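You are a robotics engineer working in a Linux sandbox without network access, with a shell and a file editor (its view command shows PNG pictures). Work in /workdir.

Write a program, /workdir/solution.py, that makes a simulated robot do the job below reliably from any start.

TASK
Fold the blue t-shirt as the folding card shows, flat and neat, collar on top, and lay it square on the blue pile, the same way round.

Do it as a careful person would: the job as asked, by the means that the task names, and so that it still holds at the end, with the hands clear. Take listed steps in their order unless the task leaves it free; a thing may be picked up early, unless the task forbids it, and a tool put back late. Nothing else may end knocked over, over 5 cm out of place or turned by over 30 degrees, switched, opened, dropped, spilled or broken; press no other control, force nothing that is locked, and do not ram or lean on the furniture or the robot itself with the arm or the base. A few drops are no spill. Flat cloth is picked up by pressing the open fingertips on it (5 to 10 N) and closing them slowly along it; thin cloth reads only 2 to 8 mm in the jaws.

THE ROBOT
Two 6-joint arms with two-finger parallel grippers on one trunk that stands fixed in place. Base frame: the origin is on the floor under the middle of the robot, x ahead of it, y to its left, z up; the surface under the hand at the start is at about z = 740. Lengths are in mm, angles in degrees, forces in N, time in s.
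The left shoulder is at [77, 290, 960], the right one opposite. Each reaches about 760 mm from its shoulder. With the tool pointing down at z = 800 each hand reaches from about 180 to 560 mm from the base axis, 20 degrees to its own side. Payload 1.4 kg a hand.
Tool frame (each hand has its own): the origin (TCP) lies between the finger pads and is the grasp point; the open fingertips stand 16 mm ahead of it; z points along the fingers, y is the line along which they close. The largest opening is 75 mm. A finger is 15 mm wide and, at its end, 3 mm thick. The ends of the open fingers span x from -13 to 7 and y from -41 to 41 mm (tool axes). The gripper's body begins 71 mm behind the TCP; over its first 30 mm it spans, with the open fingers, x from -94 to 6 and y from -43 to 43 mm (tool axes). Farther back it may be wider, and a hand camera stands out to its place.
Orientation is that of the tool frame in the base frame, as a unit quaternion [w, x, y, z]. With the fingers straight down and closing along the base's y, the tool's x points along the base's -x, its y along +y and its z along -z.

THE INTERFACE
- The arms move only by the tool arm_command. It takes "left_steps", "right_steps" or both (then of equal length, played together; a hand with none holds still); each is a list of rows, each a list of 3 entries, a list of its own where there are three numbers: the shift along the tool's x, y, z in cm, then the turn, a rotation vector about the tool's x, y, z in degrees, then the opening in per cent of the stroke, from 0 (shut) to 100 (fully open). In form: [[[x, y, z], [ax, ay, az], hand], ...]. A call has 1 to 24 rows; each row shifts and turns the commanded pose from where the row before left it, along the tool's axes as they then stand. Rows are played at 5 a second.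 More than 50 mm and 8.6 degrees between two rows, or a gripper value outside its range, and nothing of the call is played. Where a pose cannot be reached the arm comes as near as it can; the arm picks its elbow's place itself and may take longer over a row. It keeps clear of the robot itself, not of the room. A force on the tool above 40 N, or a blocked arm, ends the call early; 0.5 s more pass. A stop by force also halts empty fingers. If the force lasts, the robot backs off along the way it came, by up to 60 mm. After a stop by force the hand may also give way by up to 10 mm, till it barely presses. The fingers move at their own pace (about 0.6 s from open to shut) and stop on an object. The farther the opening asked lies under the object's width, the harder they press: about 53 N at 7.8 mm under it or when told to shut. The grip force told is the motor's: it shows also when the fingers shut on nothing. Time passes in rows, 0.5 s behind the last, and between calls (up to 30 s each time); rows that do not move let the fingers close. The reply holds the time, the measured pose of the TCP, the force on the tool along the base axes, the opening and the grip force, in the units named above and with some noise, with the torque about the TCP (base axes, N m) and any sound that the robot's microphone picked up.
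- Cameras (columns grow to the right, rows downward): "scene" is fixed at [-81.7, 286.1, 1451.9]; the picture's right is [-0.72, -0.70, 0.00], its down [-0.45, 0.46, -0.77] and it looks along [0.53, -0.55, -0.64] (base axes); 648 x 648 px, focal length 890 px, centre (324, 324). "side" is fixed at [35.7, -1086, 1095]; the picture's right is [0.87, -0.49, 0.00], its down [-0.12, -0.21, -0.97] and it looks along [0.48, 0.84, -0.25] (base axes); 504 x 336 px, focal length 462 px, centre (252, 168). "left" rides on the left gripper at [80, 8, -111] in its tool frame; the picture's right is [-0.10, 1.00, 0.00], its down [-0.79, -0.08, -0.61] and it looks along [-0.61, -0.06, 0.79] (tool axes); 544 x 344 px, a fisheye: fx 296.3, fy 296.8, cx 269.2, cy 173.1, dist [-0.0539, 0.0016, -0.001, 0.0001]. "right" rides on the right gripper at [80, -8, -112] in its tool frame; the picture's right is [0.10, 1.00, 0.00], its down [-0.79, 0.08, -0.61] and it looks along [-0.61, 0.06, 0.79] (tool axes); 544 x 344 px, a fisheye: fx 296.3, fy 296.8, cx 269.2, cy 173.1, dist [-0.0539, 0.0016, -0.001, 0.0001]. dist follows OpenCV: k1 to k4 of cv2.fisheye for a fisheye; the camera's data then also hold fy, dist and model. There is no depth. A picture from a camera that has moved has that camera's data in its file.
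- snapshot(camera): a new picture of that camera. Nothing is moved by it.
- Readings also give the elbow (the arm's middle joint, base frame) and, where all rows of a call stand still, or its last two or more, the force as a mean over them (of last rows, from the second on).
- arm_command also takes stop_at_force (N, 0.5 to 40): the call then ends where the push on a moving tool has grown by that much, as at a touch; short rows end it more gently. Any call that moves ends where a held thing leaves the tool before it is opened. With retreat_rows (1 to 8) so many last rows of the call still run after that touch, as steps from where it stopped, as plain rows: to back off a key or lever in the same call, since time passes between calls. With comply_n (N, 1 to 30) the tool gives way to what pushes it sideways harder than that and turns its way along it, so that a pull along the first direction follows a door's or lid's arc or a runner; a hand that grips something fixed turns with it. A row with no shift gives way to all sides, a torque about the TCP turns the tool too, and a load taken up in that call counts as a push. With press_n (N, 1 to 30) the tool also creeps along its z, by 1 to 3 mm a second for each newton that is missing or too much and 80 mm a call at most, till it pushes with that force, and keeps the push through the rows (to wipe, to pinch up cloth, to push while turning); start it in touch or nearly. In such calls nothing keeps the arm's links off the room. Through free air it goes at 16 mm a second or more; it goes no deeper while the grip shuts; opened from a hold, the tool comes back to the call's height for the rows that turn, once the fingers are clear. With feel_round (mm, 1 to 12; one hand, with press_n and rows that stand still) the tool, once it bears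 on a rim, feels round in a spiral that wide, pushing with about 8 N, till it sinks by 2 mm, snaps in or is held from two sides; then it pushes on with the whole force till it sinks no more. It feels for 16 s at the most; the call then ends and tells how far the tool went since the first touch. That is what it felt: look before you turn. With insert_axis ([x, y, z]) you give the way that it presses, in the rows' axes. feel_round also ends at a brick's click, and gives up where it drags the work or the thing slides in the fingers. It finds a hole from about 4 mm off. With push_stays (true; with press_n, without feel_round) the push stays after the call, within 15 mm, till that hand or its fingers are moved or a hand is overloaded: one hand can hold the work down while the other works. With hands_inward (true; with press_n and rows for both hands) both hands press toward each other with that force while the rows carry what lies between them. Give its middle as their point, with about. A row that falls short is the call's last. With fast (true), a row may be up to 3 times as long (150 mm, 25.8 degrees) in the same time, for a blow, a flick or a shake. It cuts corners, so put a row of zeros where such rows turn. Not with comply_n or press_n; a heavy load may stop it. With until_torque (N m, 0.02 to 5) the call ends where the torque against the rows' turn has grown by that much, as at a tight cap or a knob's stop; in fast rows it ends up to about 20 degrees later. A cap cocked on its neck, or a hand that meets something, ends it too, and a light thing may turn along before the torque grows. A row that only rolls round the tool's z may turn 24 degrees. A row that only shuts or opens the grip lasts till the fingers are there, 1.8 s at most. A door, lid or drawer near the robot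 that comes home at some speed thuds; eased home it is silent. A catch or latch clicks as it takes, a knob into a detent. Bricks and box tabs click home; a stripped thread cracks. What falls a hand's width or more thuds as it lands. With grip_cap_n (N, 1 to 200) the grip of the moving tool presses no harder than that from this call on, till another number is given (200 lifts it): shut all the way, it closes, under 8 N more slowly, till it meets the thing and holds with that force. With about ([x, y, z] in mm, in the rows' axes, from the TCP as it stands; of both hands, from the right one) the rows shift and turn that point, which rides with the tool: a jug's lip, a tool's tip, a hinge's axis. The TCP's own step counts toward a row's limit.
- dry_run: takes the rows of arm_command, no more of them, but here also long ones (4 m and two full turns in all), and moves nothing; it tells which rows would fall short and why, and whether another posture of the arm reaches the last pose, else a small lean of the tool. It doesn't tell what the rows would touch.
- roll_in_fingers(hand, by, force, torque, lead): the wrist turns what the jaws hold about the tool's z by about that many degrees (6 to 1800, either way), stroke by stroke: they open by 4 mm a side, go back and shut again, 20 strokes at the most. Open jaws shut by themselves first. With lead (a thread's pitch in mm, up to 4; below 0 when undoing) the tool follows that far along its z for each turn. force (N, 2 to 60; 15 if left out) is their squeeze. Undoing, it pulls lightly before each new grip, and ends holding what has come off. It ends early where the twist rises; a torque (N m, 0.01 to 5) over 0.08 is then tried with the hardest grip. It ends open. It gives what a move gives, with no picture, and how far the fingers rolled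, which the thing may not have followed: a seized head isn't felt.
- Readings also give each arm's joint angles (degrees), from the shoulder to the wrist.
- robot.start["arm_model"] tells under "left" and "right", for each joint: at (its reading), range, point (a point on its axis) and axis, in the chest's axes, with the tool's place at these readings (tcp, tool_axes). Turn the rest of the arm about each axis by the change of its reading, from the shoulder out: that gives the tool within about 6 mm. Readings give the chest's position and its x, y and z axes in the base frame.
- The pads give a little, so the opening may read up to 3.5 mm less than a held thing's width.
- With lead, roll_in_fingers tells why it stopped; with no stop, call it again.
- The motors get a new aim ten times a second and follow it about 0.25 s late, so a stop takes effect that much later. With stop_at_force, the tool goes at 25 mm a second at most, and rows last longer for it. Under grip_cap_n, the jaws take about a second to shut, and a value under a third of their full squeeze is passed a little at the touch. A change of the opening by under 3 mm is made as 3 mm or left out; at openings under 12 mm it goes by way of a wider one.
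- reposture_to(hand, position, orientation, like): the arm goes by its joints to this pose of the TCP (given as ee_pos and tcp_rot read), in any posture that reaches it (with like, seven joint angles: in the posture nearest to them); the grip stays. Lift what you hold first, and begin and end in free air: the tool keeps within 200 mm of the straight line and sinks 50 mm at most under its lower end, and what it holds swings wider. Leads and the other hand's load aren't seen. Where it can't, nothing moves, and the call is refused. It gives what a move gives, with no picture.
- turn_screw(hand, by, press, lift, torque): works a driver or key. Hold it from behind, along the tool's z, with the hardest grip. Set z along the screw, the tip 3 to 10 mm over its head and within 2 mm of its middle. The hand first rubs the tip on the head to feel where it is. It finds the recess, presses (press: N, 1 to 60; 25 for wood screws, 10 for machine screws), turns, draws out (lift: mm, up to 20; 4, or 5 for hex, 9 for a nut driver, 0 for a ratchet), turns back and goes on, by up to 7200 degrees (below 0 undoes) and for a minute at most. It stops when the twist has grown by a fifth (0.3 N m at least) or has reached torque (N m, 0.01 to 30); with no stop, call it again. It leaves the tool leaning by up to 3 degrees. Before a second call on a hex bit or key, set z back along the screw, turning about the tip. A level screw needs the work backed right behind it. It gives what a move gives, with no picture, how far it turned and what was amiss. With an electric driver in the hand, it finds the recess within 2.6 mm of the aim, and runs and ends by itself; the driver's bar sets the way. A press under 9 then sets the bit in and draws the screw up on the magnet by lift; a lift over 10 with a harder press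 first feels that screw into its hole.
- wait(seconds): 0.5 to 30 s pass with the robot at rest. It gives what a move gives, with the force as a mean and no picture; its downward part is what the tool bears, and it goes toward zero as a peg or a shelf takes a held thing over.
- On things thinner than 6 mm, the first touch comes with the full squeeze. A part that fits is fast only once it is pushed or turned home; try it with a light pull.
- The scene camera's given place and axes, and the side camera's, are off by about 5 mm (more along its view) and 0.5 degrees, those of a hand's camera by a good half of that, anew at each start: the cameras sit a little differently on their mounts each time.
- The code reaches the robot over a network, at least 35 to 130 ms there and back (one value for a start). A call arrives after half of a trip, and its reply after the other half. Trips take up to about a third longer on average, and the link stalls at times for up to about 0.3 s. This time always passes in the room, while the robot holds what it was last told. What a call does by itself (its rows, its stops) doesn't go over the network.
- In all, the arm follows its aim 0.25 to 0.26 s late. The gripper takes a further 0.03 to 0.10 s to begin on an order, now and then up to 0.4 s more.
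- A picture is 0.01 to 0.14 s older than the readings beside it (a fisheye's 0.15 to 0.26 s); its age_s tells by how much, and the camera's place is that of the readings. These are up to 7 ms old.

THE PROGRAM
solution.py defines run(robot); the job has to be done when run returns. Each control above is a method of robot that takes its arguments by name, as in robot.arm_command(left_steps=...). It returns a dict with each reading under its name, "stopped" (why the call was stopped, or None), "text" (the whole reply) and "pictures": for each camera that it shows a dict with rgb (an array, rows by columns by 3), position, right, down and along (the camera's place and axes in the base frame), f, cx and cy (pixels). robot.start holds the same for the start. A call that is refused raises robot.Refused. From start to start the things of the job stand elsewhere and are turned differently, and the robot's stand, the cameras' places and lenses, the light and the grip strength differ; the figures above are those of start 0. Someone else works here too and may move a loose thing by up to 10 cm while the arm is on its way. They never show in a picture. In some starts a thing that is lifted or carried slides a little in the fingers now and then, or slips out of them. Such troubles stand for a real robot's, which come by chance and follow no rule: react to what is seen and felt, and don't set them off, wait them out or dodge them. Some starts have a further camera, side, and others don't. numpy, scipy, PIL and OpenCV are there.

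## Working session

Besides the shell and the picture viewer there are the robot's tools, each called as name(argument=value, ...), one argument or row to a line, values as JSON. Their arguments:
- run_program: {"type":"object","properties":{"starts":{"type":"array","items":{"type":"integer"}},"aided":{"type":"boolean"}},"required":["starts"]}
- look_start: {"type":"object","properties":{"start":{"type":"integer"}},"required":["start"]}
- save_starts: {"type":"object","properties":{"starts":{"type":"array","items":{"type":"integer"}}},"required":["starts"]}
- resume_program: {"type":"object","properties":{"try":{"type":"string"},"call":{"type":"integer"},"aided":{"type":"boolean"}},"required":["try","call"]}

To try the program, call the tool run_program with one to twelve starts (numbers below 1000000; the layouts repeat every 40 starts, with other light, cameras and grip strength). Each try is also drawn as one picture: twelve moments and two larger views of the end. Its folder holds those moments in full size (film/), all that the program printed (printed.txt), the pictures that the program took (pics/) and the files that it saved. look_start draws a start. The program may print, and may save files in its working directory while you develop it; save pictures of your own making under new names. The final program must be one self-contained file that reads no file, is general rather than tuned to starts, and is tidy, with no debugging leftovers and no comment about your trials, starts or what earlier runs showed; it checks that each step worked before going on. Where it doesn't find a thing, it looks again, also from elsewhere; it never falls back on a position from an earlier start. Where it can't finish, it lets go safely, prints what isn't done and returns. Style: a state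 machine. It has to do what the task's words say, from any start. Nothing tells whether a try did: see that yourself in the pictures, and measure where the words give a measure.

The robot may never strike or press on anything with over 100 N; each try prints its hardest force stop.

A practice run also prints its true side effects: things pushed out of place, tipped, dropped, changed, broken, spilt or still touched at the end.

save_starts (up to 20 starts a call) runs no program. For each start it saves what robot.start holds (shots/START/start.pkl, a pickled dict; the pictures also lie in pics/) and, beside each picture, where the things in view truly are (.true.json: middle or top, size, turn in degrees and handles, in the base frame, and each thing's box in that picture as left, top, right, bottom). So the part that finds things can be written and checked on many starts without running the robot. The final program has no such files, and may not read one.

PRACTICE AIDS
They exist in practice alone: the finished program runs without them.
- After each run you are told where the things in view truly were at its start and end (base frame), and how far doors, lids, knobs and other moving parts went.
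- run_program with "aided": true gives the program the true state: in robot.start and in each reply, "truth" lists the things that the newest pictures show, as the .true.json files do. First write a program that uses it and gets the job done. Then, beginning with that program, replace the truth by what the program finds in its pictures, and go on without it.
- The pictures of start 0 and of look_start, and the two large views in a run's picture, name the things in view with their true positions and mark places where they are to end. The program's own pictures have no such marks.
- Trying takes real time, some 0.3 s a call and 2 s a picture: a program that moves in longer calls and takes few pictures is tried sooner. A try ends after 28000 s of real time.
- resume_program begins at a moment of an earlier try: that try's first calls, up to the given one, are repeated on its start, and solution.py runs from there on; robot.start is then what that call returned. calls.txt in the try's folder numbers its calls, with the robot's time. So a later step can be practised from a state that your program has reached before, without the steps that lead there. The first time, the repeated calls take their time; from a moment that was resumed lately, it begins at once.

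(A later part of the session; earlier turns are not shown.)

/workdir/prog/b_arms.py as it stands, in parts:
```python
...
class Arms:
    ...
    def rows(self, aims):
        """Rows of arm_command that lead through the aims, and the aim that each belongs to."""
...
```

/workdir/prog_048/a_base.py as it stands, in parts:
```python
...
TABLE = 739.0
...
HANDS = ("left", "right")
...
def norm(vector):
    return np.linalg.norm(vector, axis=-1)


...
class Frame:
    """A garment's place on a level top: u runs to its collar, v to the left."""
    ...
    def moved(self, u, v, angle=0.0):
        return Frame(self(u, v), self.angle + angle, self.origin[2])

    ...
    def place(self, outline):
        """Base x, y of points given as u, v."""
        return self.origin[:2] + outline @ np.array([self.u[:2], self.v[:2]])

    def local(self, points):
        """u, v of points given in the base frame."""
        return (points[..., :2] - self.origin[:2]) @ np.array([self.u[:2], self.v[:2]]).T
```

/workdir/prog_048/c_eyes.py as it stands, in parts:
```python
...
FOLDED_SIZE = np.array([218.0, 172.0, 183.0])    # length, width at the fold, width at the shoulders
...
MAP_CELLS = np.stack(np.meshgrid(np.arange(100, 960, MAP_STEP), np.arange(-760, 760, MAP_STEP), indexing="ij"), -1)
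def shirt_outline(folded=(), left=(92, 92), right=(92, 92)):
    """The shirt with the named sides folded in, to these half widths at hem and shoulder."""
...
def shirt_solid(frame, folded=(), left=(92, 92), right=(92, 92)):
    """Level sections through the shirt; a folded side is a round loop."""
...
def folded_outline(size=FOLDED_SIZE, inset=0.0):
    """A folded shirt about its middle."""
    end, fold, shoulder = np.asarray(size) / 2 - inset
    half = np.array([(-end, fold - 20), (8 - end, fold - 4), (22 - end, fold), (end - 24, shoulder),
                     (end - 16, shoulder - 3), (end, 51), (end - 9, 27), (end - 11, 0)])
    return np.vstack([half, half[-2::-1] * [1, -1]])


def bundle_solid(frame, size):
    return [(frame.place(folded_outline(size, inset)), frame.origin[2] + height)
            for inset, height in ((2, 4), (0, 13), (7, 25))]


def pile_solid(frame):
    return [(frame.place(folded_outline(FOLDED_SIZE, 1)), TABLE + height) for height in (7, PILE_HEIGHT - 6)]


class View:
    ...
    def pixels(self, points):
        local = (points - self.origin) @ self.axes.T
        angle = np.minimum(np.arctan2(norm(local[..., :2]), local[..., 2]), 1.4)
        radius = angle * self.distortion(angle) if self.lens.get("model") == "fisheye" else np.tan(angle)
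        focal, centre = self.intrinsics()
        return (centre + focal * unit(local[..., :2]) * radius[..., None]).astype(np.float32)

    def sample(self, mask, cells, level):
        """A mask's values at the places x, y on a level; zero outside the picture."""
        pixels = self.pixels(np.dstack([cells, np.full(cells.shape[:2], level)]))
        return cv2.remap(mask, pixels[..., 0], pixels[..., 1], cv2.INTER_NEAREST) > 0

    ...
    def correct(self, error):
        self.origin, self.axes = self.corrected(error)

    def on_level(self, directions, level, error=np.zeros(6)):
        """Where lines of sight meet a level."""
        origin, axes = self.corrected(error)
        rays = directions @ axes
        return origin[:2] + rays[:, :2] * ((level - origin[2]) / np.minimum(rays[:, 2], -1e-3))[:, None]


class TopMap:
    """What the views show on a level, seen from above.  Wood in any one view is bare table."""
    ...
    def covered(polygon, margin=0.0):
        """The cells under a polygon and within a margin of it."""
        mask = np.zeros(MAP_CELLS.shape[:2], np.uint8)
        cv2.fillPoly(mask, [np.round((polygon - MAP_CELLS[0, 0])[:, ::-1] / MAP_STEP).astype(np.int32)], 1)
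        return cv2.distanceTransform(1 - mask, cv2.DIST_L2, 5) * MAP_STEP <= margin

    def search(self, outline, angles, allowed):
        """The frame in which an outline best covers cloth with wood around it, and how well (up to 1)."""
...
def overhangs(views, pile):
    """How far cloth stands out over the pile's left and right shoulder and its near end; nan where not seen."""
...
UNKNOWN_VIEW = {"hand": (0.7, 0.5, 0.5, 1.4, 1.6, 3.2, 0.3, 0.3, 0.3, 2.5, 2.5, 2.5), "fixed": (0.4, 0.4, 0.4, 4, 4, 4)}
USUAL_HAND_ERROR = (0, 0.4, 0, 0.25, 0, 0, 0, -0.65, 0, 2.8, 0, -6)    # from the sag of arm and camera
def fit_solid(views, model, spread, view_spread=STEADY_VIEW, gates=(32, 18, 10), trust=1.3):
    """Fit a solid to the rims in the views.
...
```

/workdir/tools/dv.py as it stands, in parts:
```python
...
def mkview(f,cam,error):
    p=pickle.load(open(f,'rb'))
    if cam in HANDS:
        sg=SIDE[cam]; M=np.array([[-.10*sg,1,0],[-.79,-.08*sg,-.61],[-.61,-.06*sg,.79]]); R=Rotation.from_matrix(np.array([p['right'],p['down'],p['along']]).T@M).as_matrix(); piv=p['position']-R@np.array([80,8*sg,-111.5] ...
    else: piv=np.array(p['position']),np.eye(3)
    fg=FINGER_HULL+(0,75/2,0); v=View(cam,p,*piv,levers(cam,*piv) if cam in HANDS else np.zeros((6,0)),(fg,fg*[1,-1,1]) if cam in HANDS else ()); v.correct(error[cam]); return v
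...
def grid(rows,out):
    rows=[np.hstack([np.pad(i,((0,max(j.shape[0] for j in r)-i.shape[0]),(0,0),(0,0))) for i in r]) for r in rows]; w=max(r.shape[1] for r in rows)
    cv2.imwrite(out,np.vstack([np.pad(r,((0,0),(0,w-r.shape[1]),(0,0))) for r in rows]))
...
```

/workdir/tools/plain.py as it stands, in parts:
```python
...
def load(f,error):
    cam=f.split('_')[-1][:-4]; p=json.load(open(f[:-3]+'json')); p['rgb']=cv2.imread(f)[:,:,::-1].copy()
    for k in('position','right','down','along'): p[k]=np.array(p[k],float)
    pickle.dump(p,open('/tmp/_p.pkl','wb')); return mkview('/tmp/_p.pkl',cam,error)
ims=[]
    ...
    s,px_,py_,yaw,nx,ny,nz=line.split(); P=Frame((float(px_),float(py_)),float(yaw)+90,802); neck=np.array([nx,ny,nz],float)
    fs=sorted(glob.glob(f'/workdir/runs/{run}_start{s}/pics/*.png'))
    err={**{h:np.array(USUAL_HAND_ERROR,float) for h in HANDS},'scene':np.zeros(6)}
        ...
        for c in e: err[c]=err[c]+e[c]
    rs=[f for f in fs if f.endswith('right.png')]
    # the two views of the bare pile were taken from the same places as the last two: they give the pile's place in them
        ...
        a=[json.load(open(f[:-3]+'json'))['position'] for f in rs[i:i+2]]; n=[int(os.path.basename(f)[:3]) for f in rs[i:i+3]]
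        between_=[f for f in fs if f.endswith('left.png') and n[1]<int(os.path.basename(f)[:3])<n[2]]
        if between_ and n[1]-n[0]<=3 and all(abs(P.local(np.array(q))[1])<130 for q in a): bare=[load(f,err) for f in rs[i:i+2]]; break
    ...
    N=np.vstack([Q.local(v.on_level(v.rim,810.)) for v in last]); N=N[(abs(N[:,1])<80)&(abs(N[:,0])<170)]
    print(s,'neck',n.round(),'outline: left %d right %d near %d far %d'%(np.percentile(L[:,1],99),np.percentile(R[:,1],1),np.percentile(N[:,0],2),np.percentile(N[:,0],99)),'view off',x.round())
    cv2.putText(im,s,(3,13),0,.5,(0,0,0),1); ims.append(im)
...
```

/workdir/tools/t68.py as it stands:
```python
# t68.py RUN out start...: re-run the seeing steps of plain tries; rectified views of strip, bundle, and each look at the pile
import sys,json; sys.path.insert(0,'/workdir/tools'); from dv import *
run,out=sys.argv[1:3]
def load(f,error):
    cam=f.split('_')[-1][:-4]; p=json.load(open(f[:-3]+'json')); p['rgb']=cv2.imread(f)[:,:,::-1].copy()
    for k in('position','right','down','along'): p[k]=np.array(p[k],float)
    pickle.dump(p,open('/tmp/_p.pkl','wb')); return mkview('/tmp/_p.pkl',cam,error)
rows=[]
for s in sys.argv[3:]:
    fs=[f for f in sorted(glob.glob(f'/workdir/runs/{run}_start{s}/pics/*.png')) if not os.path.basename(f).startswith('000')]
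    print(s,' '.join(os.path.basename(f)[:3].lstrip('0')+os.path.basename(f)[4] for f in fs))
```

```bash
cd /workdir; cat prog/c_eyes.py; cat tools/dv.py
```

```text
# --------------------------------------------------------------------------
# Seeing: outlines of blue cloth against the wooden top
# --------------------------------------------------------------------------

# Half of the spread shirt: u from the hem, v from its middle.
HALF_SHIRT = np.array([(0, 166.5), (265, 167), (251, 206), (254, 211), (341, 256), (348, 253), (378, 208),
                       (402, 167), (418, 125), (428, 96), (437, 70), (451, 54), (440, 32), (435, 0)], float)
SHIRT_LENGTH = 451.0
FOLDED_SIZE = np.array([218.0, 172.0, 183.0])    # length, width at the fold, width at the shoulders
PILE_HEIGHT = 63.0
PRINT_HEIGHT = 20.0                              # of a folded shirt's top over what it lies on
# Corners of a hull round one finger, in tool axes, y counted from its pad.
FINGER_HULL = np.array([(10, -2, 19), (10, 6, 19), (-16, -2, 19), (-16, 6, 19),
                        (0, -2, -45), (-95, -2, -45), (-15, 27, -45), (-50, 50, -40)], float)

MAP_STEP = 4.0
MAP_CELLS = np.stack(np.meshgrid(np.arange(100, 960, MAP_STEP), np.arange(-760, 760, MAP_STEP), indexing="ij"), -1)


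def shirt_outline(folded=(), left=(92, 92), right=(92, 92)):
    """The shirt with the named sides folded in, to these half widths at hem and shoulder."""
    halves = []
    for side, (hem, shoulder) in ((1, left), (-1, right)):
        half = np.vstack([(0, hem), (428, shoulder), HALF_SHIRT[-3:]]) if side in folded else HALF_SHIRT
        halves.append(half * [1, side])
    return np.vstack([halves[0], halves[1][-2::-1]])


def shirt_solid(frame, folded=(), left=(92, 92), right=(92, 92)):
    """Level sections through the shirt; a folded side is a round loop."""
    sections = [(frame.place(shirt_outline(folded, np.subtract(left, 3), np.subtract(right, 3))), TABLE + height)
                for height in (1, 5)]
    for side in folded:
        hem, shoulder = left if side > 0 else right
        for inset, height in ((0, 10), (4, 18)):
            flap = np.array([(2, 40), (2, hem - inset), (420, shoulder - inset), (420, 40)]) * [1, side]
            sections.append((frame.place(flap), TABLE + height))
    return sections


def folded_outline(size=FOLDED_SIZE, inset=0.0):
    """A folded shirt about its middle."""
    end, fold, shoulder = np.asarray(size) / 2 - inset
    half = np.array([(-end, fold - 20), (8 - end, fold - 4), (22 - end, fold), (end - 24, shoulder),
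                     (end - 16, shoulder - 3), (end, 51), (end - 9, 27), (end - 11, 0)])
    return np.vstack([half, half[-2::-1] * [1, -1]])


def bundle_solid(frame, size):
    return [(frame.place(folded_outline(size, inset)), frame.origin[2] + height)
            for inset, height in ((2, 4), (0, 13), (7, 25))]


def pile_solid(frame):
    return [(frame.place(folded_outline(FOLDED_SIZE, 1)), TABLE + height) for height in (7, PILE_HEIGHT - 6)]


class View:
    """A picture: where its camera stands, and which of its pixels are cloth or wood."""

    def __init__(self, camera, picture, pivot, pivot_axes, levers=np.zeros((6, 0)), fingers=()):
        self.camera, self.lens, self.pivot, self.pivot_axes = camera, picture, pivot, pivot_axes
        self.levers = np.c_[levers, np.eye(6)]
        self.origin = np.array(picture["position"], float)
        self.axes = np.array([picture["right"], picture["down"], picture["along"]], float)
        image = cv2.GaussianBlur(picture["rgb"].astype(np.float32), (0, 0), 0.8) + 4
        red, green, blue = cv2.split(image)
        hue = np.log(blue / red)
        self.cloth = ((hue > 0.2) & (blue > 22)).astype(np.uint8)
        self.wood = ((hue < -0.55) & (red > 1.08 * green)).astype(np.uint8)
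        self.white = ((hue > -0.45) & (red > 1.9 * np.median(np.r_[red[self.cloth > 0], 60]))).astype(np.uint8)
        self.shown = np.ones_like(self.cloth)
        for finger in fingers:
            hull = cv2.convexHull(np.round(self.pixels(pivot + finger @ pivot_axes.T)).astype(np.int32))
            for mask in (self.cloth, self.wood, self.white, self.shown):
                cv2.fillConvexPoly(mask, hull, 0)
        self.rim = self.directions(self.rim_pixels(blue - red))

    def rim_pixels(self, blueness):
        """Where cloth borders on wood, to a fraction of a pixel."""
        def level(mask):
            core = cv2.erode(mask, np.ones((3, 3))).astype(np.float32)
            return cv2.blur(blueness * core, (11, 11)) / (cv2.blur(core, (11, 11)) + 1e-6)

        border = (cv2.dilate(self.cloth, np.ones((7, 7))) & cv2.dilate(self.wood, np.ones((7, 7)))) > 0
        excess = blueness - (level(self.cloth) + level(self.wood)) / 2
        here, found = excess[:-1, :-1], []
        for there, step in ((excess[1:, :-1], (0, 1)), (excess[:-1, 1:], (1, 0))):
            row, column = np.nonzero((here * there < 0) & border[:-1, :-1] & (abs(here - there) > 3))
            found.append(np.c_[column, row] + np.outer(here[row, column] / (here - there)[row, column], step))
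        return np.vstack(found)

    def intrinsics(self):
        lens = self.lens
        return np.array([lens["f"], lens.get("fy", lens["f"])]), np.array([lens["cx"], lens["cy"]])

    def distortion(self, angle):
        return 1 + np.polyval(np.r_[self.lens["dist"][::-1], 0], angle ** 2)

    def directions(self, pixels):
        """Lines of sight through pixels, in the camera's axes."""
        focal, centre = self.intrinsics()
        flat = (pixels - centre) / focal
        if self.lens.get("model") != "fisheye":
            return unit(np.c_[flat, np.ones(len(flat))])
        angle = radius = norm(flat)
        for _ in range(6):
            angle = radius / self.distortion(angle)
        return np.c_[unit(flat) * np.sin(angle)[:, None], np.cos(angle)]

    def pixels(self, points):
        local = (points - self.origin) @ self.axes.T
        angle = np.minimum(np.arctan2(norm(local[..., :2]), local[..., 2]), 1.4)
        radius = angle * self.distortion(angle) if self.lens.get("model") == "fisheye" else np.tan(angle)
        focal, centre = self.intrinsics()
        return (centre + focal * unit(local[..., :2]) * radius[..., None]).astype(np.float32)

    def sample(self, mask, cells, level):
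        """A mask's values at the places x, y on a level; zero outside the picture."""
        pixels = self.pixels(np.dstack([cells, np.full(cells.shape[:2], level)]))
        return cv2.remap(mask, pixels[..., 0], pixels[..., 1], cv2.INTER_NEAREST) > 0

    def corrected(self, error):
        """Origin and axes after an error: joint offsets, if any, then a turn about the pivot and a shift."""
        error = self.levers[:, -len(error):] @ error
        spin = turn(self.pivot_axes @ error[:3])
        return self.pivot + spin @ (self.origin - self.pivot) + self.pivot_axes @ error[3:], self.axes @ spin.T

    def correct(self, error):
        self.origin, self.axes = self.corrected(error)

    def on_level(self, directions, level, error=np.zeros(6)):
        """Where lines of sight meet a level."""
        origin, axes = self.corrected(error)
        rays = directions @ axes
        return origin[:2] + rays[:, :2] * ((level - origin[2]) / np.minimum(rays[:, 2], -1e-3))[:, None]


class TopMap:
    """What the views show on a level, seen from above.  Wood in any one view is bare table."""

    def __init__(self, views, level=TABLE + 3):
        self.wood = np.any([view.sample(view.wood, MAP_CELLS, level) for view in views], 0)
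        self.cloth = np.any([view.sample(view.cloth, MAP_CELLS, level) for view in views], 0) & ~self.wood

    @staticmethod
    def covered(polygon, margin=0.0):
        """The cells under a polygon and within a margin of it."""
        mask = np.zeros(MAP_CELLS.shape[:2], np.uint8)
        cv2.fillPoly(mask, [np.round((polygon - MAP_CELLS[0, 0])[:, ::-1] / MAP_STEP).astype(np.int32)], 1)
        return cv2.distanceTransform(1 - mask, cv2.DIST_L2, 5) * MAP_STEP <= margin

    def search(self, outline, angles, allowed):
        """The frame in which an outline best covers cloth with wood around it, and how well (up to 1)."""
        evidence = self.cloth.astype(np.float32) - self.wood
        size = int((norm(outline).max() + 45) / MAP_STEP)
        cells = np.stack(np.meshgrid(*[np.arange(-size, size + 1) * MAP_STEP] * 2, indexing="ij"), -1)
        best = None, -np.inf
        for angle in angles:
            mask = np.zeros(cells.shape[:2], np.uint8)
            corners = Frame((0, 0), angle).place(outline)[:, ::-1] / MAP_STEP + size
            cv2.fillPoly(mask, [np.round(corners).astype(np.int32)], 1)
            ring = (cv2.distanceTransform(1 - mask, cv2.DIST_L2, 5) * MAP_STEP <= 40) & (mask == 0)
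            kernel = (mask / mask.sum() - ring / ring.sum()).astype(np.float32) / 2
            score = np.where(allowed, cv2.filter2D(evidence, -1, kernel, borderType=cv2.BORDER_CONSTANT), -1)
            cell = np.unravel_index(score.argmax(), score.shape)
            if score[cell] > best[1]:
                best = Frame(MAP_CELLS[cell], angle), score[cell]
        return best


def front_edge(mask):
    """A frame on the straight front edge of a patch of the map, with u pointing into the patch."""
    mask = cv2.morphologyEx(np.uint8(mask), cv2.MORPH_OPEN, np.ones((3, 3))) > 0
    columns = np.nonzero(mask.any(0))[0]
    fronts = MAP_CELLS[mask.argmax(0)[columns], columns]
    best = None, -1
    for angle in np.arange(-25, 25.1, 0.5):
        depth = fronts @ toward(angle)[:2]
        support = np.sum(depth < depth.min() + 7)
        if support > best[1]:
            best = Frame(toward(angle) * (depth.min() + 3), angle), support
    return best[0]


def find_card(views, allowed):
    """The folding card, a large pale thing that stands on the table."""
    pale = np.any([view.sample(view.white, MAP_CELLS, TABLE) for view in views], 0)
    pale = cv2.morphologyEx(np.uint8(pale & allowed), cv2.MORPH_CLOSE, np.ones((7, 7)))
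    patch = cv2.connectedComponents(cv2.morphologyEx(pale, cv2.MORPH_OPEN, np.ones((3, 3))))[1]
    areas = np.bincount(patch[patch > 0], minlength=1) * MAP_STEP ** 2
    if areas.max() < 150 ** 2:
        return NO_CARD
    card = patch == areas.argmax()
    edge = front_edge(card)
    u, v = edge.local(MAP_CELLS[card]).T
    left, right = v[u < 16].max(), v[u < 16].min()
    return Card(edge.moved(0, (left + right) / 2), (left - right) / 2 + MAP_STEP)


def find_print(view, pile, height):
    """u, v and turn of the print on the pile's top shirt, at this height over it; None if there is none."""
    steps = np.arange(-120.0, 121.0, 1.5)
    cells = pile.place(np.stack(np.meshgrid(steps, steps), -1))
    cloth, white, shown = (view.sample(mask, cells, pile.origin[2] + height)
                           for mask in (view.cloth, view.white, view.shown))
    shirt = cv2.morphologyEx(np.uint8(cloth & ~white), cv2.MORPH_CLOSE, np.ones((15, 15)))
    printed = white & (cv2.erode(shirt | ~shown, np.ones((7, 7))) > 0)
    if printed.sum() < 250:
        return None
    patch = cv2.connectedComponents(cv2.dilate(np.uint8(printed), np.ones((11, 11))))[1]
    points = cells[printed & (patch == np.bincount(patch[printed]).argmax())]

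    def line_contrast(angle):
        counts = np.bincount((pile.moved(0, 0, angle).local(points)[:, 0] / 3 + 60).astype(int))
        return np.sum(np.diff(counts) ** 2) + np.sum(counts ** 2)

    frame = pile.moved(0, 0, max(range(-25, 26), key=line_contrast))
    middle = frame(*np.percentile(frame.local(points), (1, 99), 0).mean(0))
    return np.r_[pile.local(middle), frame.angle - pile.angle]


def overhangs(views, pile):
    """How far cloth stands out over the pile's left and right shoulder and its near end; nan where not seen."""
    views = sorted(views, key=lambda view: -pile.local(view.origin)[1])
    left, right = (pile.local(view.on_level(view.rim, pile.origin[2] - 6)) for view in (views[0], views[-1]))
    found = []
    for out, along, first, last, edge in ((left[:, 1], left[:, 0], 35, 92, 92), (-right[:, 1], right[:, 0], 35, 92, 92),
                                          (*(np.vstack([left, right]) * (-1, 1)).T, -40, 40, 117)):
        beyond = out[(along > first) & (along < last) & (abs(out - edge - 20) < 55)] - edge
        found.append(np.percentile(beyond, 80) if len(beyond) > 5 else np.nan)
    return found


STEADY_VIEW = {"hand": (0.7, 0.7, 0.7, 2.5, 2.5, 2), "fixed": (0.15, 0.15, 0.15, 1.5, 1.5, 1.5)}
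UNKNOWN_VIEW = {"hand": (0.7, 0.5, 0.5, 1.4, 1.6, 3.2, 0.3, 0.3, 0.3, 2.5, 2.5, 2.5), "fixed": (0.4, 0.4, 0.4, 4, 4, 4)}
USUAL_HAND_ERROR = (0, 0.4, 0, 0.25, 0, 0, 0, -0.65, 0, 2.8, 0, -6)    # from the sag of arm and camera


def fit_solid(views, model, spread, view_spread=STEADY_VIEW, gates=(32, 18, 10), trust=1.3):
    """Fit a solid to the rims in the views.

    model(x) gives the solid's sections as (polygon, level); x starts at zero and is expected within
    spread.  Each camera may be off by view_spread; trust (per mm) weighs a view's misses against that.
    Gives x and the cameras' errors.
    """
    cameras = sorted({view.camera for view in views})
    spreads = [spread] + [view_spread["hand" if name in HANDS else "fixed"] for name in cameras]
    scale = np.concatenate(spreads)

    def errors(x):
        return dict(zip(cameras, np.split(x, np.cumsum(list(map(len, spreads))))[1:]))

    def misses(x, rims):
        sections, error = model(x[:len(spread)]), errors(x)
        return [np.min([signed_distance(polygon, view.on_level(rim, level, error[view.camera]))
                        for polygon, level in sections], 0) for view, rim in zip(views, rims)]

    x = np.zeros(len(scale))
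    near = [view.rim[abs(miss) < 2 * gates[0]] for view, miss in zip(views, misses(x, [v.rim for v in views]))]
    near = [rim[::len(rim) // 160 + 1] for rim in near]
    for gate in gates:
        rims = [rim[abs(miss) < gate] for rim, miss in zip(near, misses(x, near))]

        def residuals(x):
            return np.concatenate([3 * trust * soften(miss / 3) / np.sqrt(max(len(miss), 60))
                                   for miss in misses(x, rims)] + [x / scale])

        x = least_squares(residuals, x, x_scale=scale, max_nfev=12).x
    return x[:len(spread)], errors(x)


def soften(residual):
    """Residuals whose squares grow only linearly far out, so that stray points count less."""
    return residual / (1 + residual ** 2) ** 0.25


class Eyes:
    """Takes pictures and keeps what is known of the cameras' errors."""

    def __init__(self, robot, arms):
        self.robot, self.arms = robot, arms
        self.error = {**{hand: np.array(USUAL_HAND_ERROR, float) for hand in HANDS}, "scene": np.zeros(6)}

    def view(self, camera):
        picture = self.robot.snapshot(camera=camera)["pictures"][camera]
        if camera in HANDS:
            finger = FINGER_HULL + (0, self.arms.gap(camera) / 2, 0)
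            view = View(camera, picture, *self.arms.read(camera), self.arms.levers(camera),
                        (finger, finger * [1, -1, 1]))
        else:
            view = View(camera, picture, np.array(picture["position"], float), np.eye(3))
        view.correct(self.error[camera])
        return view

    def learn(self, views, errors):
        """Keep the errors found; the arms allow for their joints' offsets from now on."""
        for view in views:
            view.correct(errors[view.camera])
        for camera, error in errors.items():
            self.error[camera] = self.error[camera] + error
            if camera in HANDS:
                self.arms.offsets[camera] = self.error[camera][:6]

    def side_views(self, middle):
        """Pictures from both hands, turned to look at a place from its left and its right."""
        x, y = np.clip(middle[0] - 40, 340, 420), np.clip(middle[1], -120, 120)
        self.arms.travel({hand: Way(np.array([x, y + 260 * SIDE[hand], TABLE + 170]), (-90 * SIDE[hand], 22, 0), OPEN)
                          for hand in HANDS})
        self.arms.move({hand: [self.arms.way[hand]] * 2 for hand in HANDS})
        return [self.view(hand) for hand in HANDS]

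    def overview(self, near_edge, middle, height=200.0):
        """Pictures from both hands, held over the near edge of something, and of the scene."""
        x, y = np.clip(near_edge + 20, 240, 470), np.clip(middle, -120, 120)
        self.arms.travel({hand: Way(np.array([x, y + 135 * SIDE[hand], TABLE + height]), (0, 0, 0), OPEN)
                          for hand in HANDS})
        return [self.view(camera) for camera in self.error]


# helpers to rebuild Views from a dev run
import sys,time; sys.path.insert(0,'/workdir/tools'); from common import *
exec(''.join(open(f'/workdir/prog/{n}.py').read() for n in('a_base','b_arms','c_eyes','d_job')))
_z=open('/workdir/prog/z_dev.py').read(); exec(_z[_z.index('def restore'):])
def states(run,s): return [(int(f[-7:-4]),pickle.load(open(f,'rb'))) for f in sorted(glob.glob(f'/workdir/runs/{run}_start{s}/s_*.pkl'))]
def pics(run,s,a=0,b=999): return [(int(f[-7:-4]),f.split('_')[-2],f) for f in sorted(glob.glob(f'/workdir/runs/{run}_start{s}/p_*.pkl'),key=lambda f:f[-7:]) if a<int(f[-7:-4])<=b]
def levers(h,tcp,R):
    J=Posture(h,tcp+R@FINGERTIP,hand_angles(R),np.zeros(6)).jacobian(); return np.vstack([R.T@J[3:],R.T@np.radians(J[:3])])
def mkview(f,cam,error):
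    p=pickle.load(open(f,'rb'))
    if cam in HANDS:
        sg=SIDE[cam]; M=np.array([[-.10*sg,1,0],[-.79,-.08*sg,-.61],[-.61,-.06*sg,.79]]); R=Rotation.from_matrix(np.array([p['right'],p['down'],p['along']]).T@M).as_matrix(); piv=p['position']-R@np.array([80,8*sg,-111.5]),R
    else: piv=np.array(p['position']),np.eye(3)
    fg=FINGER_HULL+(0,75/2,0); v=View(cam,p,*piv,levers(cam,*piv) if cam in HANDS else np.zeros((6,0)),(fg,fg*[1,-1,1]) if cam in HANDS else ()); v.correct(error[cam]); return v
COL={'left':(0,0,255),'right':(0,200,0),'scene':(255,0,255)}
def plan(views,F,level,polys=(),R=(-40,490,-280,280),k=1.):
    im=np.full((int((R[1]-R[0])*k),int((R[3]-R[2])*k),3),255,np.uint8); px=lambda q:np.c_[(R[3]-q[:,1])*k,(R[1]-q[:,0])*k].round().astype(np.int32)
    for p in polys: cv2.polylines(im,[px(F.local(p))],1,(170,170,170))
    for v in views:
        for x,y in px(F.local(v.on_level(v.rim,level))):
            if 0<=y<im.shape[0] and 0<=x<im.shape[1]: im[y,x]=COL[v.camera]
    t=views[0].lens.get('truth',{}).get('shirt')
    if t:
        for p in px(F.local(np.array(t['corners']+[t['neck']]))): cv2.drawMarker(im,tuple(map(int,p)),(0,0,0),cv2.MARKER_CROSS,7)
    return im
def shot(v,H):
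    im=v.lens['rgb'][:,:,::-1]; im=im[::-1,::-1] if v.camera in HANDS else im
    return cv2.resize(np.ascontiguousarray(im),(im.shape[1]*H//im.shape[0],H),interpolation=cv2.INTER_AREA)
def grid(rows,out):
    rows=[np.hstack([np.pad(i,((0,max(j.shape[0] for j in r)-i.shape[0]),(0,0),(0,0))) for i in r]) for r in rows]; w=max(r.shape[1] for r in rows)
    cv2.imwrite(out,np.vstack([np.pad(r,((0,0),(0,w-r.shape[1]),(0,0))) for r in rows]))
def overlay(v,pts,H=344,gain=True):
    im=v.lens['rgb'][:,:,::-1].astype(np.float32); im=np.ascontiguousarray(np.clip(im*(min(2.5,200/np.percentile(im.max(2),85)) if gain else 1),0,255).astype(np.uint8))
    c=dict(v.lens,position=v.origin,right=v.axes[0],down=v.axes[1],along=v.axes[2])
    for u in proj(c,pts):
        if abs(u).max()<2000: cv2.circle(im,tuple(int(round(x)) for x in u),1,(0,255,255),-1)
    if len(v.rim):
        for u in proj(c,v.origin+v.rim@v.axes*100).round().astype(int):
            if 0<=u[1]<im.shape[0] and 0<=u[0]<im.shape[1]: im[u[1],u[0]]=(0,0,255)
    im=im[::-1,::-1] if v.camera in HANDS else im
    return cv2.resize(np.ascontiguousarray(im),(im.shape[1]*H//im.shape[0],H),interpolation=cv2.INTER_AREA)
def dense(poly,z,step=10):
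    return np.array([np.r_[mix(a,b,s),z] for a,b in zip(poly,np.roll(poly,-1,0)) for s in shares(int(norm(b-a)/step)+1)])
```

```bash
cd /workdir; python3 tools/t68.py 048 x 122021 395219 240501 488007 201593; ls runs/048_start122021; ls runs/048_start122021/film; cat var/v35.py; cat prog/z_dev.py | head -120
```

```text
122021 2l 3r 4s 8l 9r 21l 22r 23s 27r 35l 37r 38s 42r 53l 54r 55s 59l 71l 72r 73s 77l 78r 90l 91r 92s 103l 104r 105s 116l 117r 118s 129l 130r 131s 132s 134r 136r 140l 141r 150r 157s 159r 161r 171s 173r 175r 185s 187r 189r
395219 2l 3r 4s 8l 9r 13r 24l 25r 26s 30l 42l 43r 44s 48l 49r 59l 60r 61s 65l 66r 78l 79r 80s 91l 92r 93s 104l 105r 106s 117l 118r 119s 120s 122r 124r 128l 129r 138s 139r 145s 147r 149r 160s 162r 164r 175s 177r 179r
240501 2l 3r 4s 8l 9r 21l 22r 23s 27r 38l 39r 40s 44l 55l 56r 57s 61l 62r 74l 75r 76s 87l 88r 89s 100l 101r 102s 113l 114r 115s 116s 118r 120r 124l 125r 133s 134r 140s 142r 144r
488007 2l 3r 4s 8l 9r 13r 24l 25r 26s 30l 41l 42r 43s 47l 48r 60l 61r 62s 73l 74r 75s 86l 87r 88s 99l 100r 101s 102s 104r 106r 110l 111r 120r 126s 128r 130r
201593 2l 3r 4s 8l 9r 21l 22r 23s 27r 38l 39r 40s 44l 54l 55r 56s 68l 69r 70s 74l 75r 88l 89r 90s 101l 102r 103s 113l 114r 115s 125l 126r 127s 128s 130r 132r 135l 137r 145s 146r 151s 153r 155r
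calls.txt
film
film.png
pics
printed.txt
solution.py
00_0s.png
01_26s.png
02_46s.png
03_63s.png
04_82s.png
05_102s.png
06_130s.png
07_159s.png
08_190s.png
09_214s.png
10_255s.png
11_283s.png
def variant(): log('VARIANT',0)


# ======================= development wrapper =======================
import os, sys, pickle, time, traceback
np.set_printoptions(precision=1, suppress=True, linewidth=220)
LOG=open('log.txt','a') if 'runs' in os.getcwd() else sys.stdout
def log(*a): print(re.sub(r' +',' ',' '.join(str(x) for x in a).replace('. ',' ').replace('.]',']')).replace('[ ','['),file=LOG,flush=True)
START=int(re.findall(r'start(\d+)',os.getcwd())[-1]); SAVE='runs' in os.getcwd()
class Spy:
    def __init__(s,robot): s.robot=robot; s.start=robot.start; s.Refused=robot.Refused; s.n=0; s.tag='first'; s.truth={}; s.see(robot.start); s.t0=time.time(); s.time=0
    def see(s,r):
        for t in r.get('truth') or []:
            if 'neck' in t: s.truth['shirt']=t
            elif 'folded' in t['name']: s.truth[int(round((t['centre'][2]-750)/21))]=t
    def arm_command(s,**k):
        r=s.robot.arm_command(**k); s.n+=1; s.time=r['time_s']; return r
    def snapshot(s,camera,tag=None):
        r=s.robot.snapshot(camera=camera); s.n+=1; s.see(r)
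        if SAVE: pickle.dump(dict(r['pictures'][camera],truth=dict(s.truth)),open('p_%s_%s_%03d.pkl'%(tag or s.tag,camera,s.n),'wb'))
        return r
def cloth_in(F,tag):
    t=SPY.truth.get('shirt')
    if not t: return
    f=lambda p:np.r_[F.local(np.array(p,float)),p[2]-F.origin[2]].round().astype(int).tolist()
    log('  T',tag,'own',[f(p) for p in t['own_corners']],'neck',f(t['neck']),'corners',[f(p)[:2] for p in t['corners']],'top',round(t['top_z']-F.origin[2]))
def true_pile():
    t=SPY.truth.get(2); return t and Frame(t['centre'],t['yaw']+90,802)
_play=Arms.play
def play(s,aims):
    who=[f.name for f in traceback.extract_stack()[:-1] if f.name not in('move','<lambda>','play','<dictcomp>','carry','take','take_through')][-1]; hands=list(aims[0]); ok=_play(s,aims); r=s.reading
    o=' #%d %s t%.0f'%(SPY.n,who,r['time_s'])
    for h in hands:
        w=s.way[h]; f=s.felt(h); o+=' | %s %s A%s e%s r%s F%s g%.1f'%(h[0],w.tip.round(),np.round(w.angles),(f.tip-w.tip).round(),(f.angles-w.angles).round(),np.round(r[h+'_ft_force']),s.gap(h))
    log(o,'' if ok else 'CUT'); return ok
Arms.play=play
_cmd=Spy.arm_command
def cmd(s,**k):
    r=_cmd(s,**k)
    for l in r['text'].split('\n'):
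        if 'out of reach' in l or l.startswith('stopped'): log('  !',l[:200])
    return r
Spy.arm_command=cmd
_shift=Hands.edge_shift
def shift(s,hand,*a):
    tag=SPY.tag; SPY.tag='hover'; v=_shift(s,hand,*a); SPY.tag=tag; log('  shift',hand,v); return v
Hands.edge_shift=shift
_search=TopMap.search
def search(s,*a):
    f,sc=_search(s,*a); log('  search',f.origin[:2],round(f.angle),'%.2f'%sc); return f,sc
TopMap.search=search
def hanging(s,tag):
    SPY.snapshot('scene',tag); P=true_pile()
    if P: cloth_in(P,tag); log('  tips',[np.r_[P.local(s.arms.felt(h).tip),s.arms.felt(h).tip[2]-802].round() for h in HANDS])
_take=Job.take_through
def take(s,poses):
    ok=_take(s,poses)
    if SPY.tag=='lay_on_pile': hanging(s,'lay'); log('  landing',s.pile.local(s.top.origin))
    if SPY.tag=='carry_to_pile': hanging(s,'hang')
    return ok
Job.take_through=take
def report(job,name):
    if name=='survey': log('  errors',*job.eyes.error.values(),'edge',job.table_edge and (job.table_edge.origin[:2],job.table_edge.angle),'strain',job.shirt and round(job.strain(job.shirt)),'card',job.arms.card.foot.origin[:2],job.arms.card.foot.angle,job.arms.card.half_width,job.shirt and job.pile and np.round(job.cuff_room(job.shirt)))
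    if name in('survey','inspect_shirt') and job.shirt: log('  shirt',job.shirt.origin[:2],round(job.shirt.angle,1),job.folded,job.widths,getattr(job,'stray',None)); cloth_in(job.shirt,name)
    if name=='inspect_bundle': log('  bundle',job.bundle.origin[:2],round(job.bundle.angle,1),job.size); cloth_in(job.bundle,name)
    P=true_pile()
    if name in('survey','find_pile') and job.pile: log('  pile',job.pile.origin[:2],round(job.pile.angle,1),'ERR',P and (P.local(job.pile.origin),round(job.pile.angle-P.angle,1)))
    if name=='inspect_pile' and job.top: log('  print',job.pile.local(job.top.origin).round(),round(job.top.angle-job.pile.angle,1),'neck',job.pile.local(job.top(110,0)).round(),'over',*OVER[-1:])
    if name=='inspect_pile' and P: cloth_in(P,'FINAL'); log('  piles',[(SPY.truth[k]['centre'],SPY.truth[k]['yaw']) for k in(2,1,0) if k in SPY.truth])
OVER=[]; _over=overhangs
def overhangs(*a):
    r=_over(*a); OVER.append(np.round(r)); return r
RESUME=None; STOP=None
def variant(): pass
def run(robot):
    global SPY
    SPY=Spy(robot); job=Job(SPY); name='survey'; variant()
    if RESUME:
        run_,call=RESUME[START]; d=pickle.load(open('/workdir/runs/%s_start%d/s_%03d.pkl'%(run_,START,call),'rb')); SPY.n=call; SPY.truth=d['truth']; name=d['name']
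        for o,k in((job,'job'),(job.arms,'arms'),(job.eyes,'eyes')): o.__dict__.update(restore(d[k]))
    try:
        while name:
            if SAVE: pickle.dump(dict(name=name,truth=SPY.truth,job=store(job,'arms','eyes','hands','hold'),arms=store(job.arms,'robot'),eyes=store(job.eyes,'robot','arms')),open('s_%03d.pkl'%SPY.n,'wb'))
            SPY.tag=name; log('==',name,'call',SPY.n,'t%.0f real%.0f'%(SPY.time,time.time()-SPY.t0)); nxt=getattr(job,name)(); report(job,name)
            name=nxt and nxt.__name__
            if STOP and name in STOP.split(): break
    except (GiveUp,robot.Refused) as reason: log('GIVEUP',reason); job.hands.let_go()
    except Exception: log('CRASH',traceback.format_exc())
    job.arms.travel({hand:job.arms.parked(hand) for hand in HANDS}); log('END t%.0f real%.0f'%(SPY.time,time.time()-SPY.t0),job.left_to_do)
    for c in('scene','side'):
        if c in robot.start['pictures']: SPY.snapshot(c,'end')
def store(o,*skip):
    f=lambda v:('Frame',v.origin,v.angle) if isinstance(v,Frame) else ('Card',v.foot.origin,v.foot.angle,v.half_width) if isinstance(v,Card) else ('Way',tuple(v)) if isinstance(v,Way) else {k:f(x) for k,x in v.items()} if type(v) is dict else v
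    return {k:f(v) for k,v in o.__dict__.items() if k not in skip}
def restore(v):
    if type(v) is dict: return {k:restore(x) for k,x in v.items()}
    if type(v) is tuple and len(v) and isinstance(v[0],str): return Frame(v[1],v[2],v[1][2]) if v[0]=='Frame' else Card(Frame(v[1],v[2]),v[3]) if v[0]=='Card' else Way(*v[1]) if v[0]=='Way' else v
    return v
_pinch=Hands.pinch
def pinch(s,grips,stuff,*a):
    _let=s.let_go
    def shots():
        if len(grips)>1:
            for h in grips: SPY.snapshot(h,'held')
    s.let_go=lambda *a:(shots(),_let(*a))
    try: r=_pinch(s,grips,stuff,*a)
    finally: del s.let_go
    if r: shots()
    return r
Hands.pinch=pinch
```

```bash
cd /workdir; cat > tools/t69.py <<'E'
# t69.py out run:start:n,n,n ... : sheet of raw hand pictures, upright
import sys,glob,cv2,numpy as np
out=sys.argv[1]; rows=[]
for a in sys.argv[2:]:
    run,s,ns=a.split(':'); row=[]
    for n in ns.split(','):
        f=glob.glob(f'/workdir/runs/{run}_start{s}/pics/{int(n):03d}_*.png')[0]; im=cv2.imread(f).astype(np.float32)
        im=np.clip(im*min(2.5,215/np.percentile(im.max(2),85)),0,255).astype(np.uint8)
        if 'scene' not in f: im=im[::-1,::-1][:, 90:454]
        else: im=cv2.resize(im,(344,344),interpolation=cv2.INTER_AREA)
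        im=np.ascontiguousarray(im); cv2.putText(im,f'{s} {n}',(3,13),0,.5,(0,0,255),1); row.append(im)
    rows.append(np.hstack(row))
w=max(r.shape[1] for r in rows); cv2.imwrite(out,np.vstack([np.pad(r,((0,0),(0,w-r.shape[1]),(0,0))) for r in rows]))
E
python3 tools/t69.py v/a1.png 048:122021:130,159,173,187 048:395219:118,147,162,177 048:240501:114,120,142,144
```

```text
(no output)
```

View /workdir/v/a1.png

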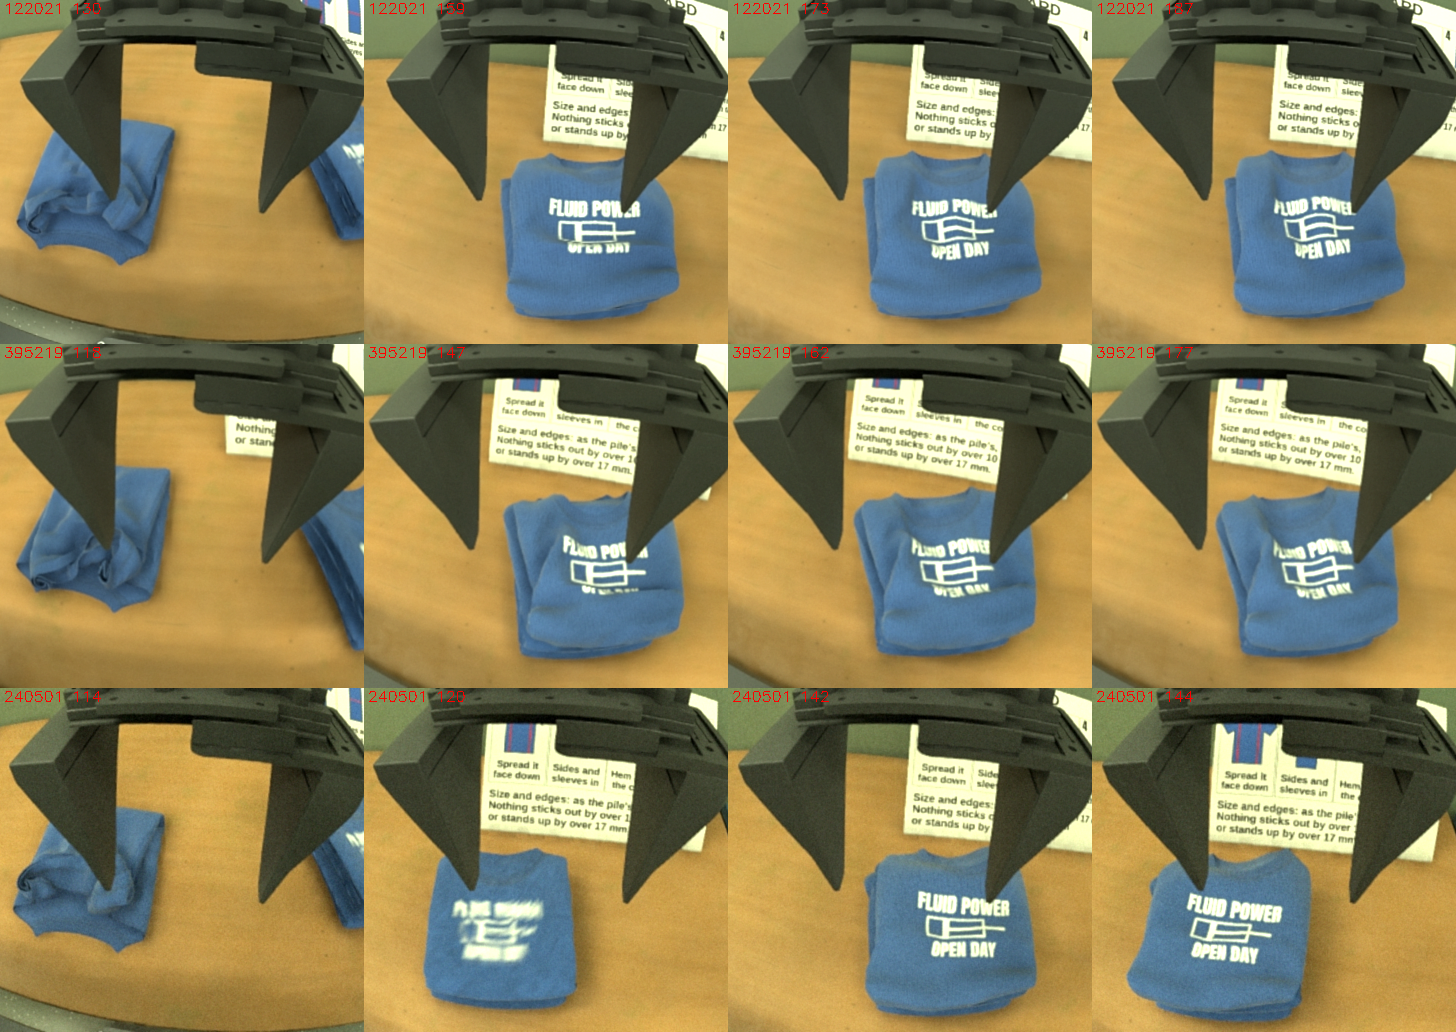

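```bash
cd /workdir; cat > tools/t70.py <<'E'
# t70.py RUN truthfile out starts... : like plain.py, for every look at the laid shirt
import sys,json; sys.path.insert(0,'/workdir/tools'); from dv import *
run,tf,out=sys.argv[1:4]; K=1.15; want=sys.argv[4:]
def load(f,error):
    cam=f.split('_')[-1][:-4]; p=json.load(open(f[:-3]+'json')); p['rgb']=cv2.imread(f)[:,:,::-1].copy()
    for k in('position','right','down','along'): p[k]=np.array(p[k],float)
    pickle.dump(p,open('/tmp/_p.pkl','wb')); return mkview('/tmp/_p.pkl',cam,error)
rows=[]; num=lambda f:int(os.path.basename(f)[:3])
for line in open(tf):
    if not line.strip() or line[0]=='#': continue
    s,px_,py_,yaw,nx,ny,nz=line.split(); P=Frame((float(px_),float(py_)),float(yaw)+90,802)
    if want and s not in want: continue
    fs=sorted(glob.glob(f'/workdir/runs/{run}_start{s}/pics/*.png'))
    err={**{h:np.array(USUAL_HAND_ERROR,float) for h in HANDS},'scene':np.zeros(6)}
    first=[f for f in fs if not os.path.basename(f).startswith('000')][:5]
    vs=[load(f,err) for f in first]; sh=TopMap(vs[:3]).search(shirt_outline(),range(-44,45,4),np.ones(MAP_CELLS.shape[:2],bool))[0]
    for use,g in((vs[:3],(45,28,14,7)),(vs,(24,12,6))):
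        x,e=fit_solid(use,lambda x:shirt_solid(sh.moved(*x)),(30,30,5),UNKNOWN_VIEW,g,trust=6); sh=sh.moved(*x)
        for v in vs:
            if v.camera in e: v.correct(e[v.camera])
        for c in e: err[c]=err[c]+e[c]
    byn={num(f):f for f in fs}
    pairs=[(byn[n+2],byn[n+4]) for n in sorted(byn) if byn[n].endswith('scene.png') and all(byn.get(n+k,'').endswith('right.png') for k in(2,4)) and n+1 not in byn]
    bare=[load(f,err) for f in pairs[0]]
    x=fit_solid(bare,lambda x:pile_solid(Frame(P.moved(*x).origin,P.moved(*x).angle)),(25,25,10),{'hand':(.01,)*6})[0]; Q=P.moved(*x)
    uu,vv=np.meshgrid(np.arange(145,-150,-1/K),np.arange(145,-145,-1/K),indexing='ij'); cells=Q.place(np.dstack([uu,vv])); row=[]
    # the bundle
    ov=[n for n in sorted(byn) if byn[n].endswith('left.png') and byn.get(n+2,'').endswith('scene.png') and n<num(pairs[0][0])][-1]
    bv=[load(byn[ov+k],err) for k in range(3)]; top=TopMap(bv,TABLE+12); top.cloth&=~TopMap.covered(P.place(folded_outline()),20)
    g=top.search(folded_outline(),180+np.arange(-20,21,4),norm(MAP_CELLS-(400,-20))<140)[0]
    x=fit_solid(bv,lambda x:bundle_solid(g.moved(*x[:3]),FOLDED_SIZE+x[3:]),(20,20,10,20,15,15))[0]; print(s,'bundle',(FOLDED_SIZE+x[3:]).round())
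    for k,pair in enumerate(pairs):
        last=[load(f,err) for f in pair]; acc=[]; lev=810. if k else 795.
        for v in last:
            px=v.pixels(np.dstack([cells,np.full(uu.shape,lev)])); im=cv2.remap(v.lens['rgb'][:,:,::-1].copy(),px[...,0],px[...,1],cv2.INTER_CUBIC).astype(np.float32)
            acc.append((np.clip(im*min(2.5,215/np.percentile(im.max(2),85)),0,255),v.sample(v.shown,cells,lev),Q.local(v.origin)[1]))
        acc.sort(key=lambda t:-t[2]); useL=np.where(acc[0][1]&acc[1][1],vv>0,acc[0][1]); im=np.ascontiguousarray(np.where(useL[...,None],acc[0][0],acc[1][0]).astype(np.uint8))
        pix=lambda q:np.c_[(145-q[:,1])*K,(145-q[:,0])*K].round().astype(np.int32)
        for m,c in((0,(0,255,255)),(15,(0,0,255))): cv2.polylines(im,[pix(np.array([(-1,-1),(1,-1),(1,1),(-1,1)])*[114.5+m,94.5+m])],1,c)
        last.sort(key=lambda v:-Q.local(v.origin)[1]); L,R=(Q.local(v.on_level(v.rim,lev)) for v in last); L,R=(q[(abs(q[:,0])<100)&(abs(q[:,1])<150)] for q in(L,R))
        print('   look',k,'left %d right %d'%(np.percentile(L[:,1],99),np.percentile(R[:,1],1)),'cams',[Q.local(v.origin).round() for v in last],[round(v.origin[2]) for v in last],'over',np.round(overhangs(last,Q)))
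        cv2.putText(im,f'{s} {k}',(3,13),0,.5,(0,0,0),1); row.append(im)
    rows.append(row)
grid(rows,out)
E
python3 tools/t70.py 048 v/t048.txt v/a2.png 122021 395219 240501
```

```text
122021 bundle [223. 195. 185.]
   look 0 left 94 right -93 cams [array([-189.,   74.]), array([-199.,  -25.])] [1109, 1106] over [3. 1. 4.]
   look 1 left 112 right -115 cams [array([-187.,   67.]), array([-192.,  -32.])] [1108, 1105] over [22. 28.  8.]
   look 2 left 113 right -115 cams [array([-187.,   68.]), array([-196.,  -35.])] [1108, 1107] over [23. 27.  6.]
   look 3 left 116 right -113 cams [array([-189.,   68.]), array([-199.,  -36.])] [1107, 1105] over [26. 25.  7.]
395219 bundle [220. 174. 190.]
   look 0 left 93 right -89 cams [array([-167.,   73.]), array([-170.,  -35.])] [1116, 1115] over [ 1. -2.  1.]
   look 1 left 105 right -132 cams [array([-172.,   65.]), array([-176.,  -44.])] [1115, 1113] over [15. 45.  4.]
   look 2 left 116 right -130 cams [array([-171.,   63.]), array([-176.,  -45.])] [1117, 1112] over [26. 41.  2.]
   look 3 left 118 right -126 cams [array([-171.,   64.]), array([-175.,  -44.])] [1118, 1113] over [28. 35.  3.]
240501 bundle [219. 178. 186.]
   look 0 left 94 right -93 cams [array([-173.,   69.]), array([-187.,  -31.])] [1110, 1105] over [2. 1. 2.]
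   look 1 left 106 right -109 cams [array([-176.,   64.]), array([-185.,  -40.])] [1108, 1103] over [15. 21.  6.]
```

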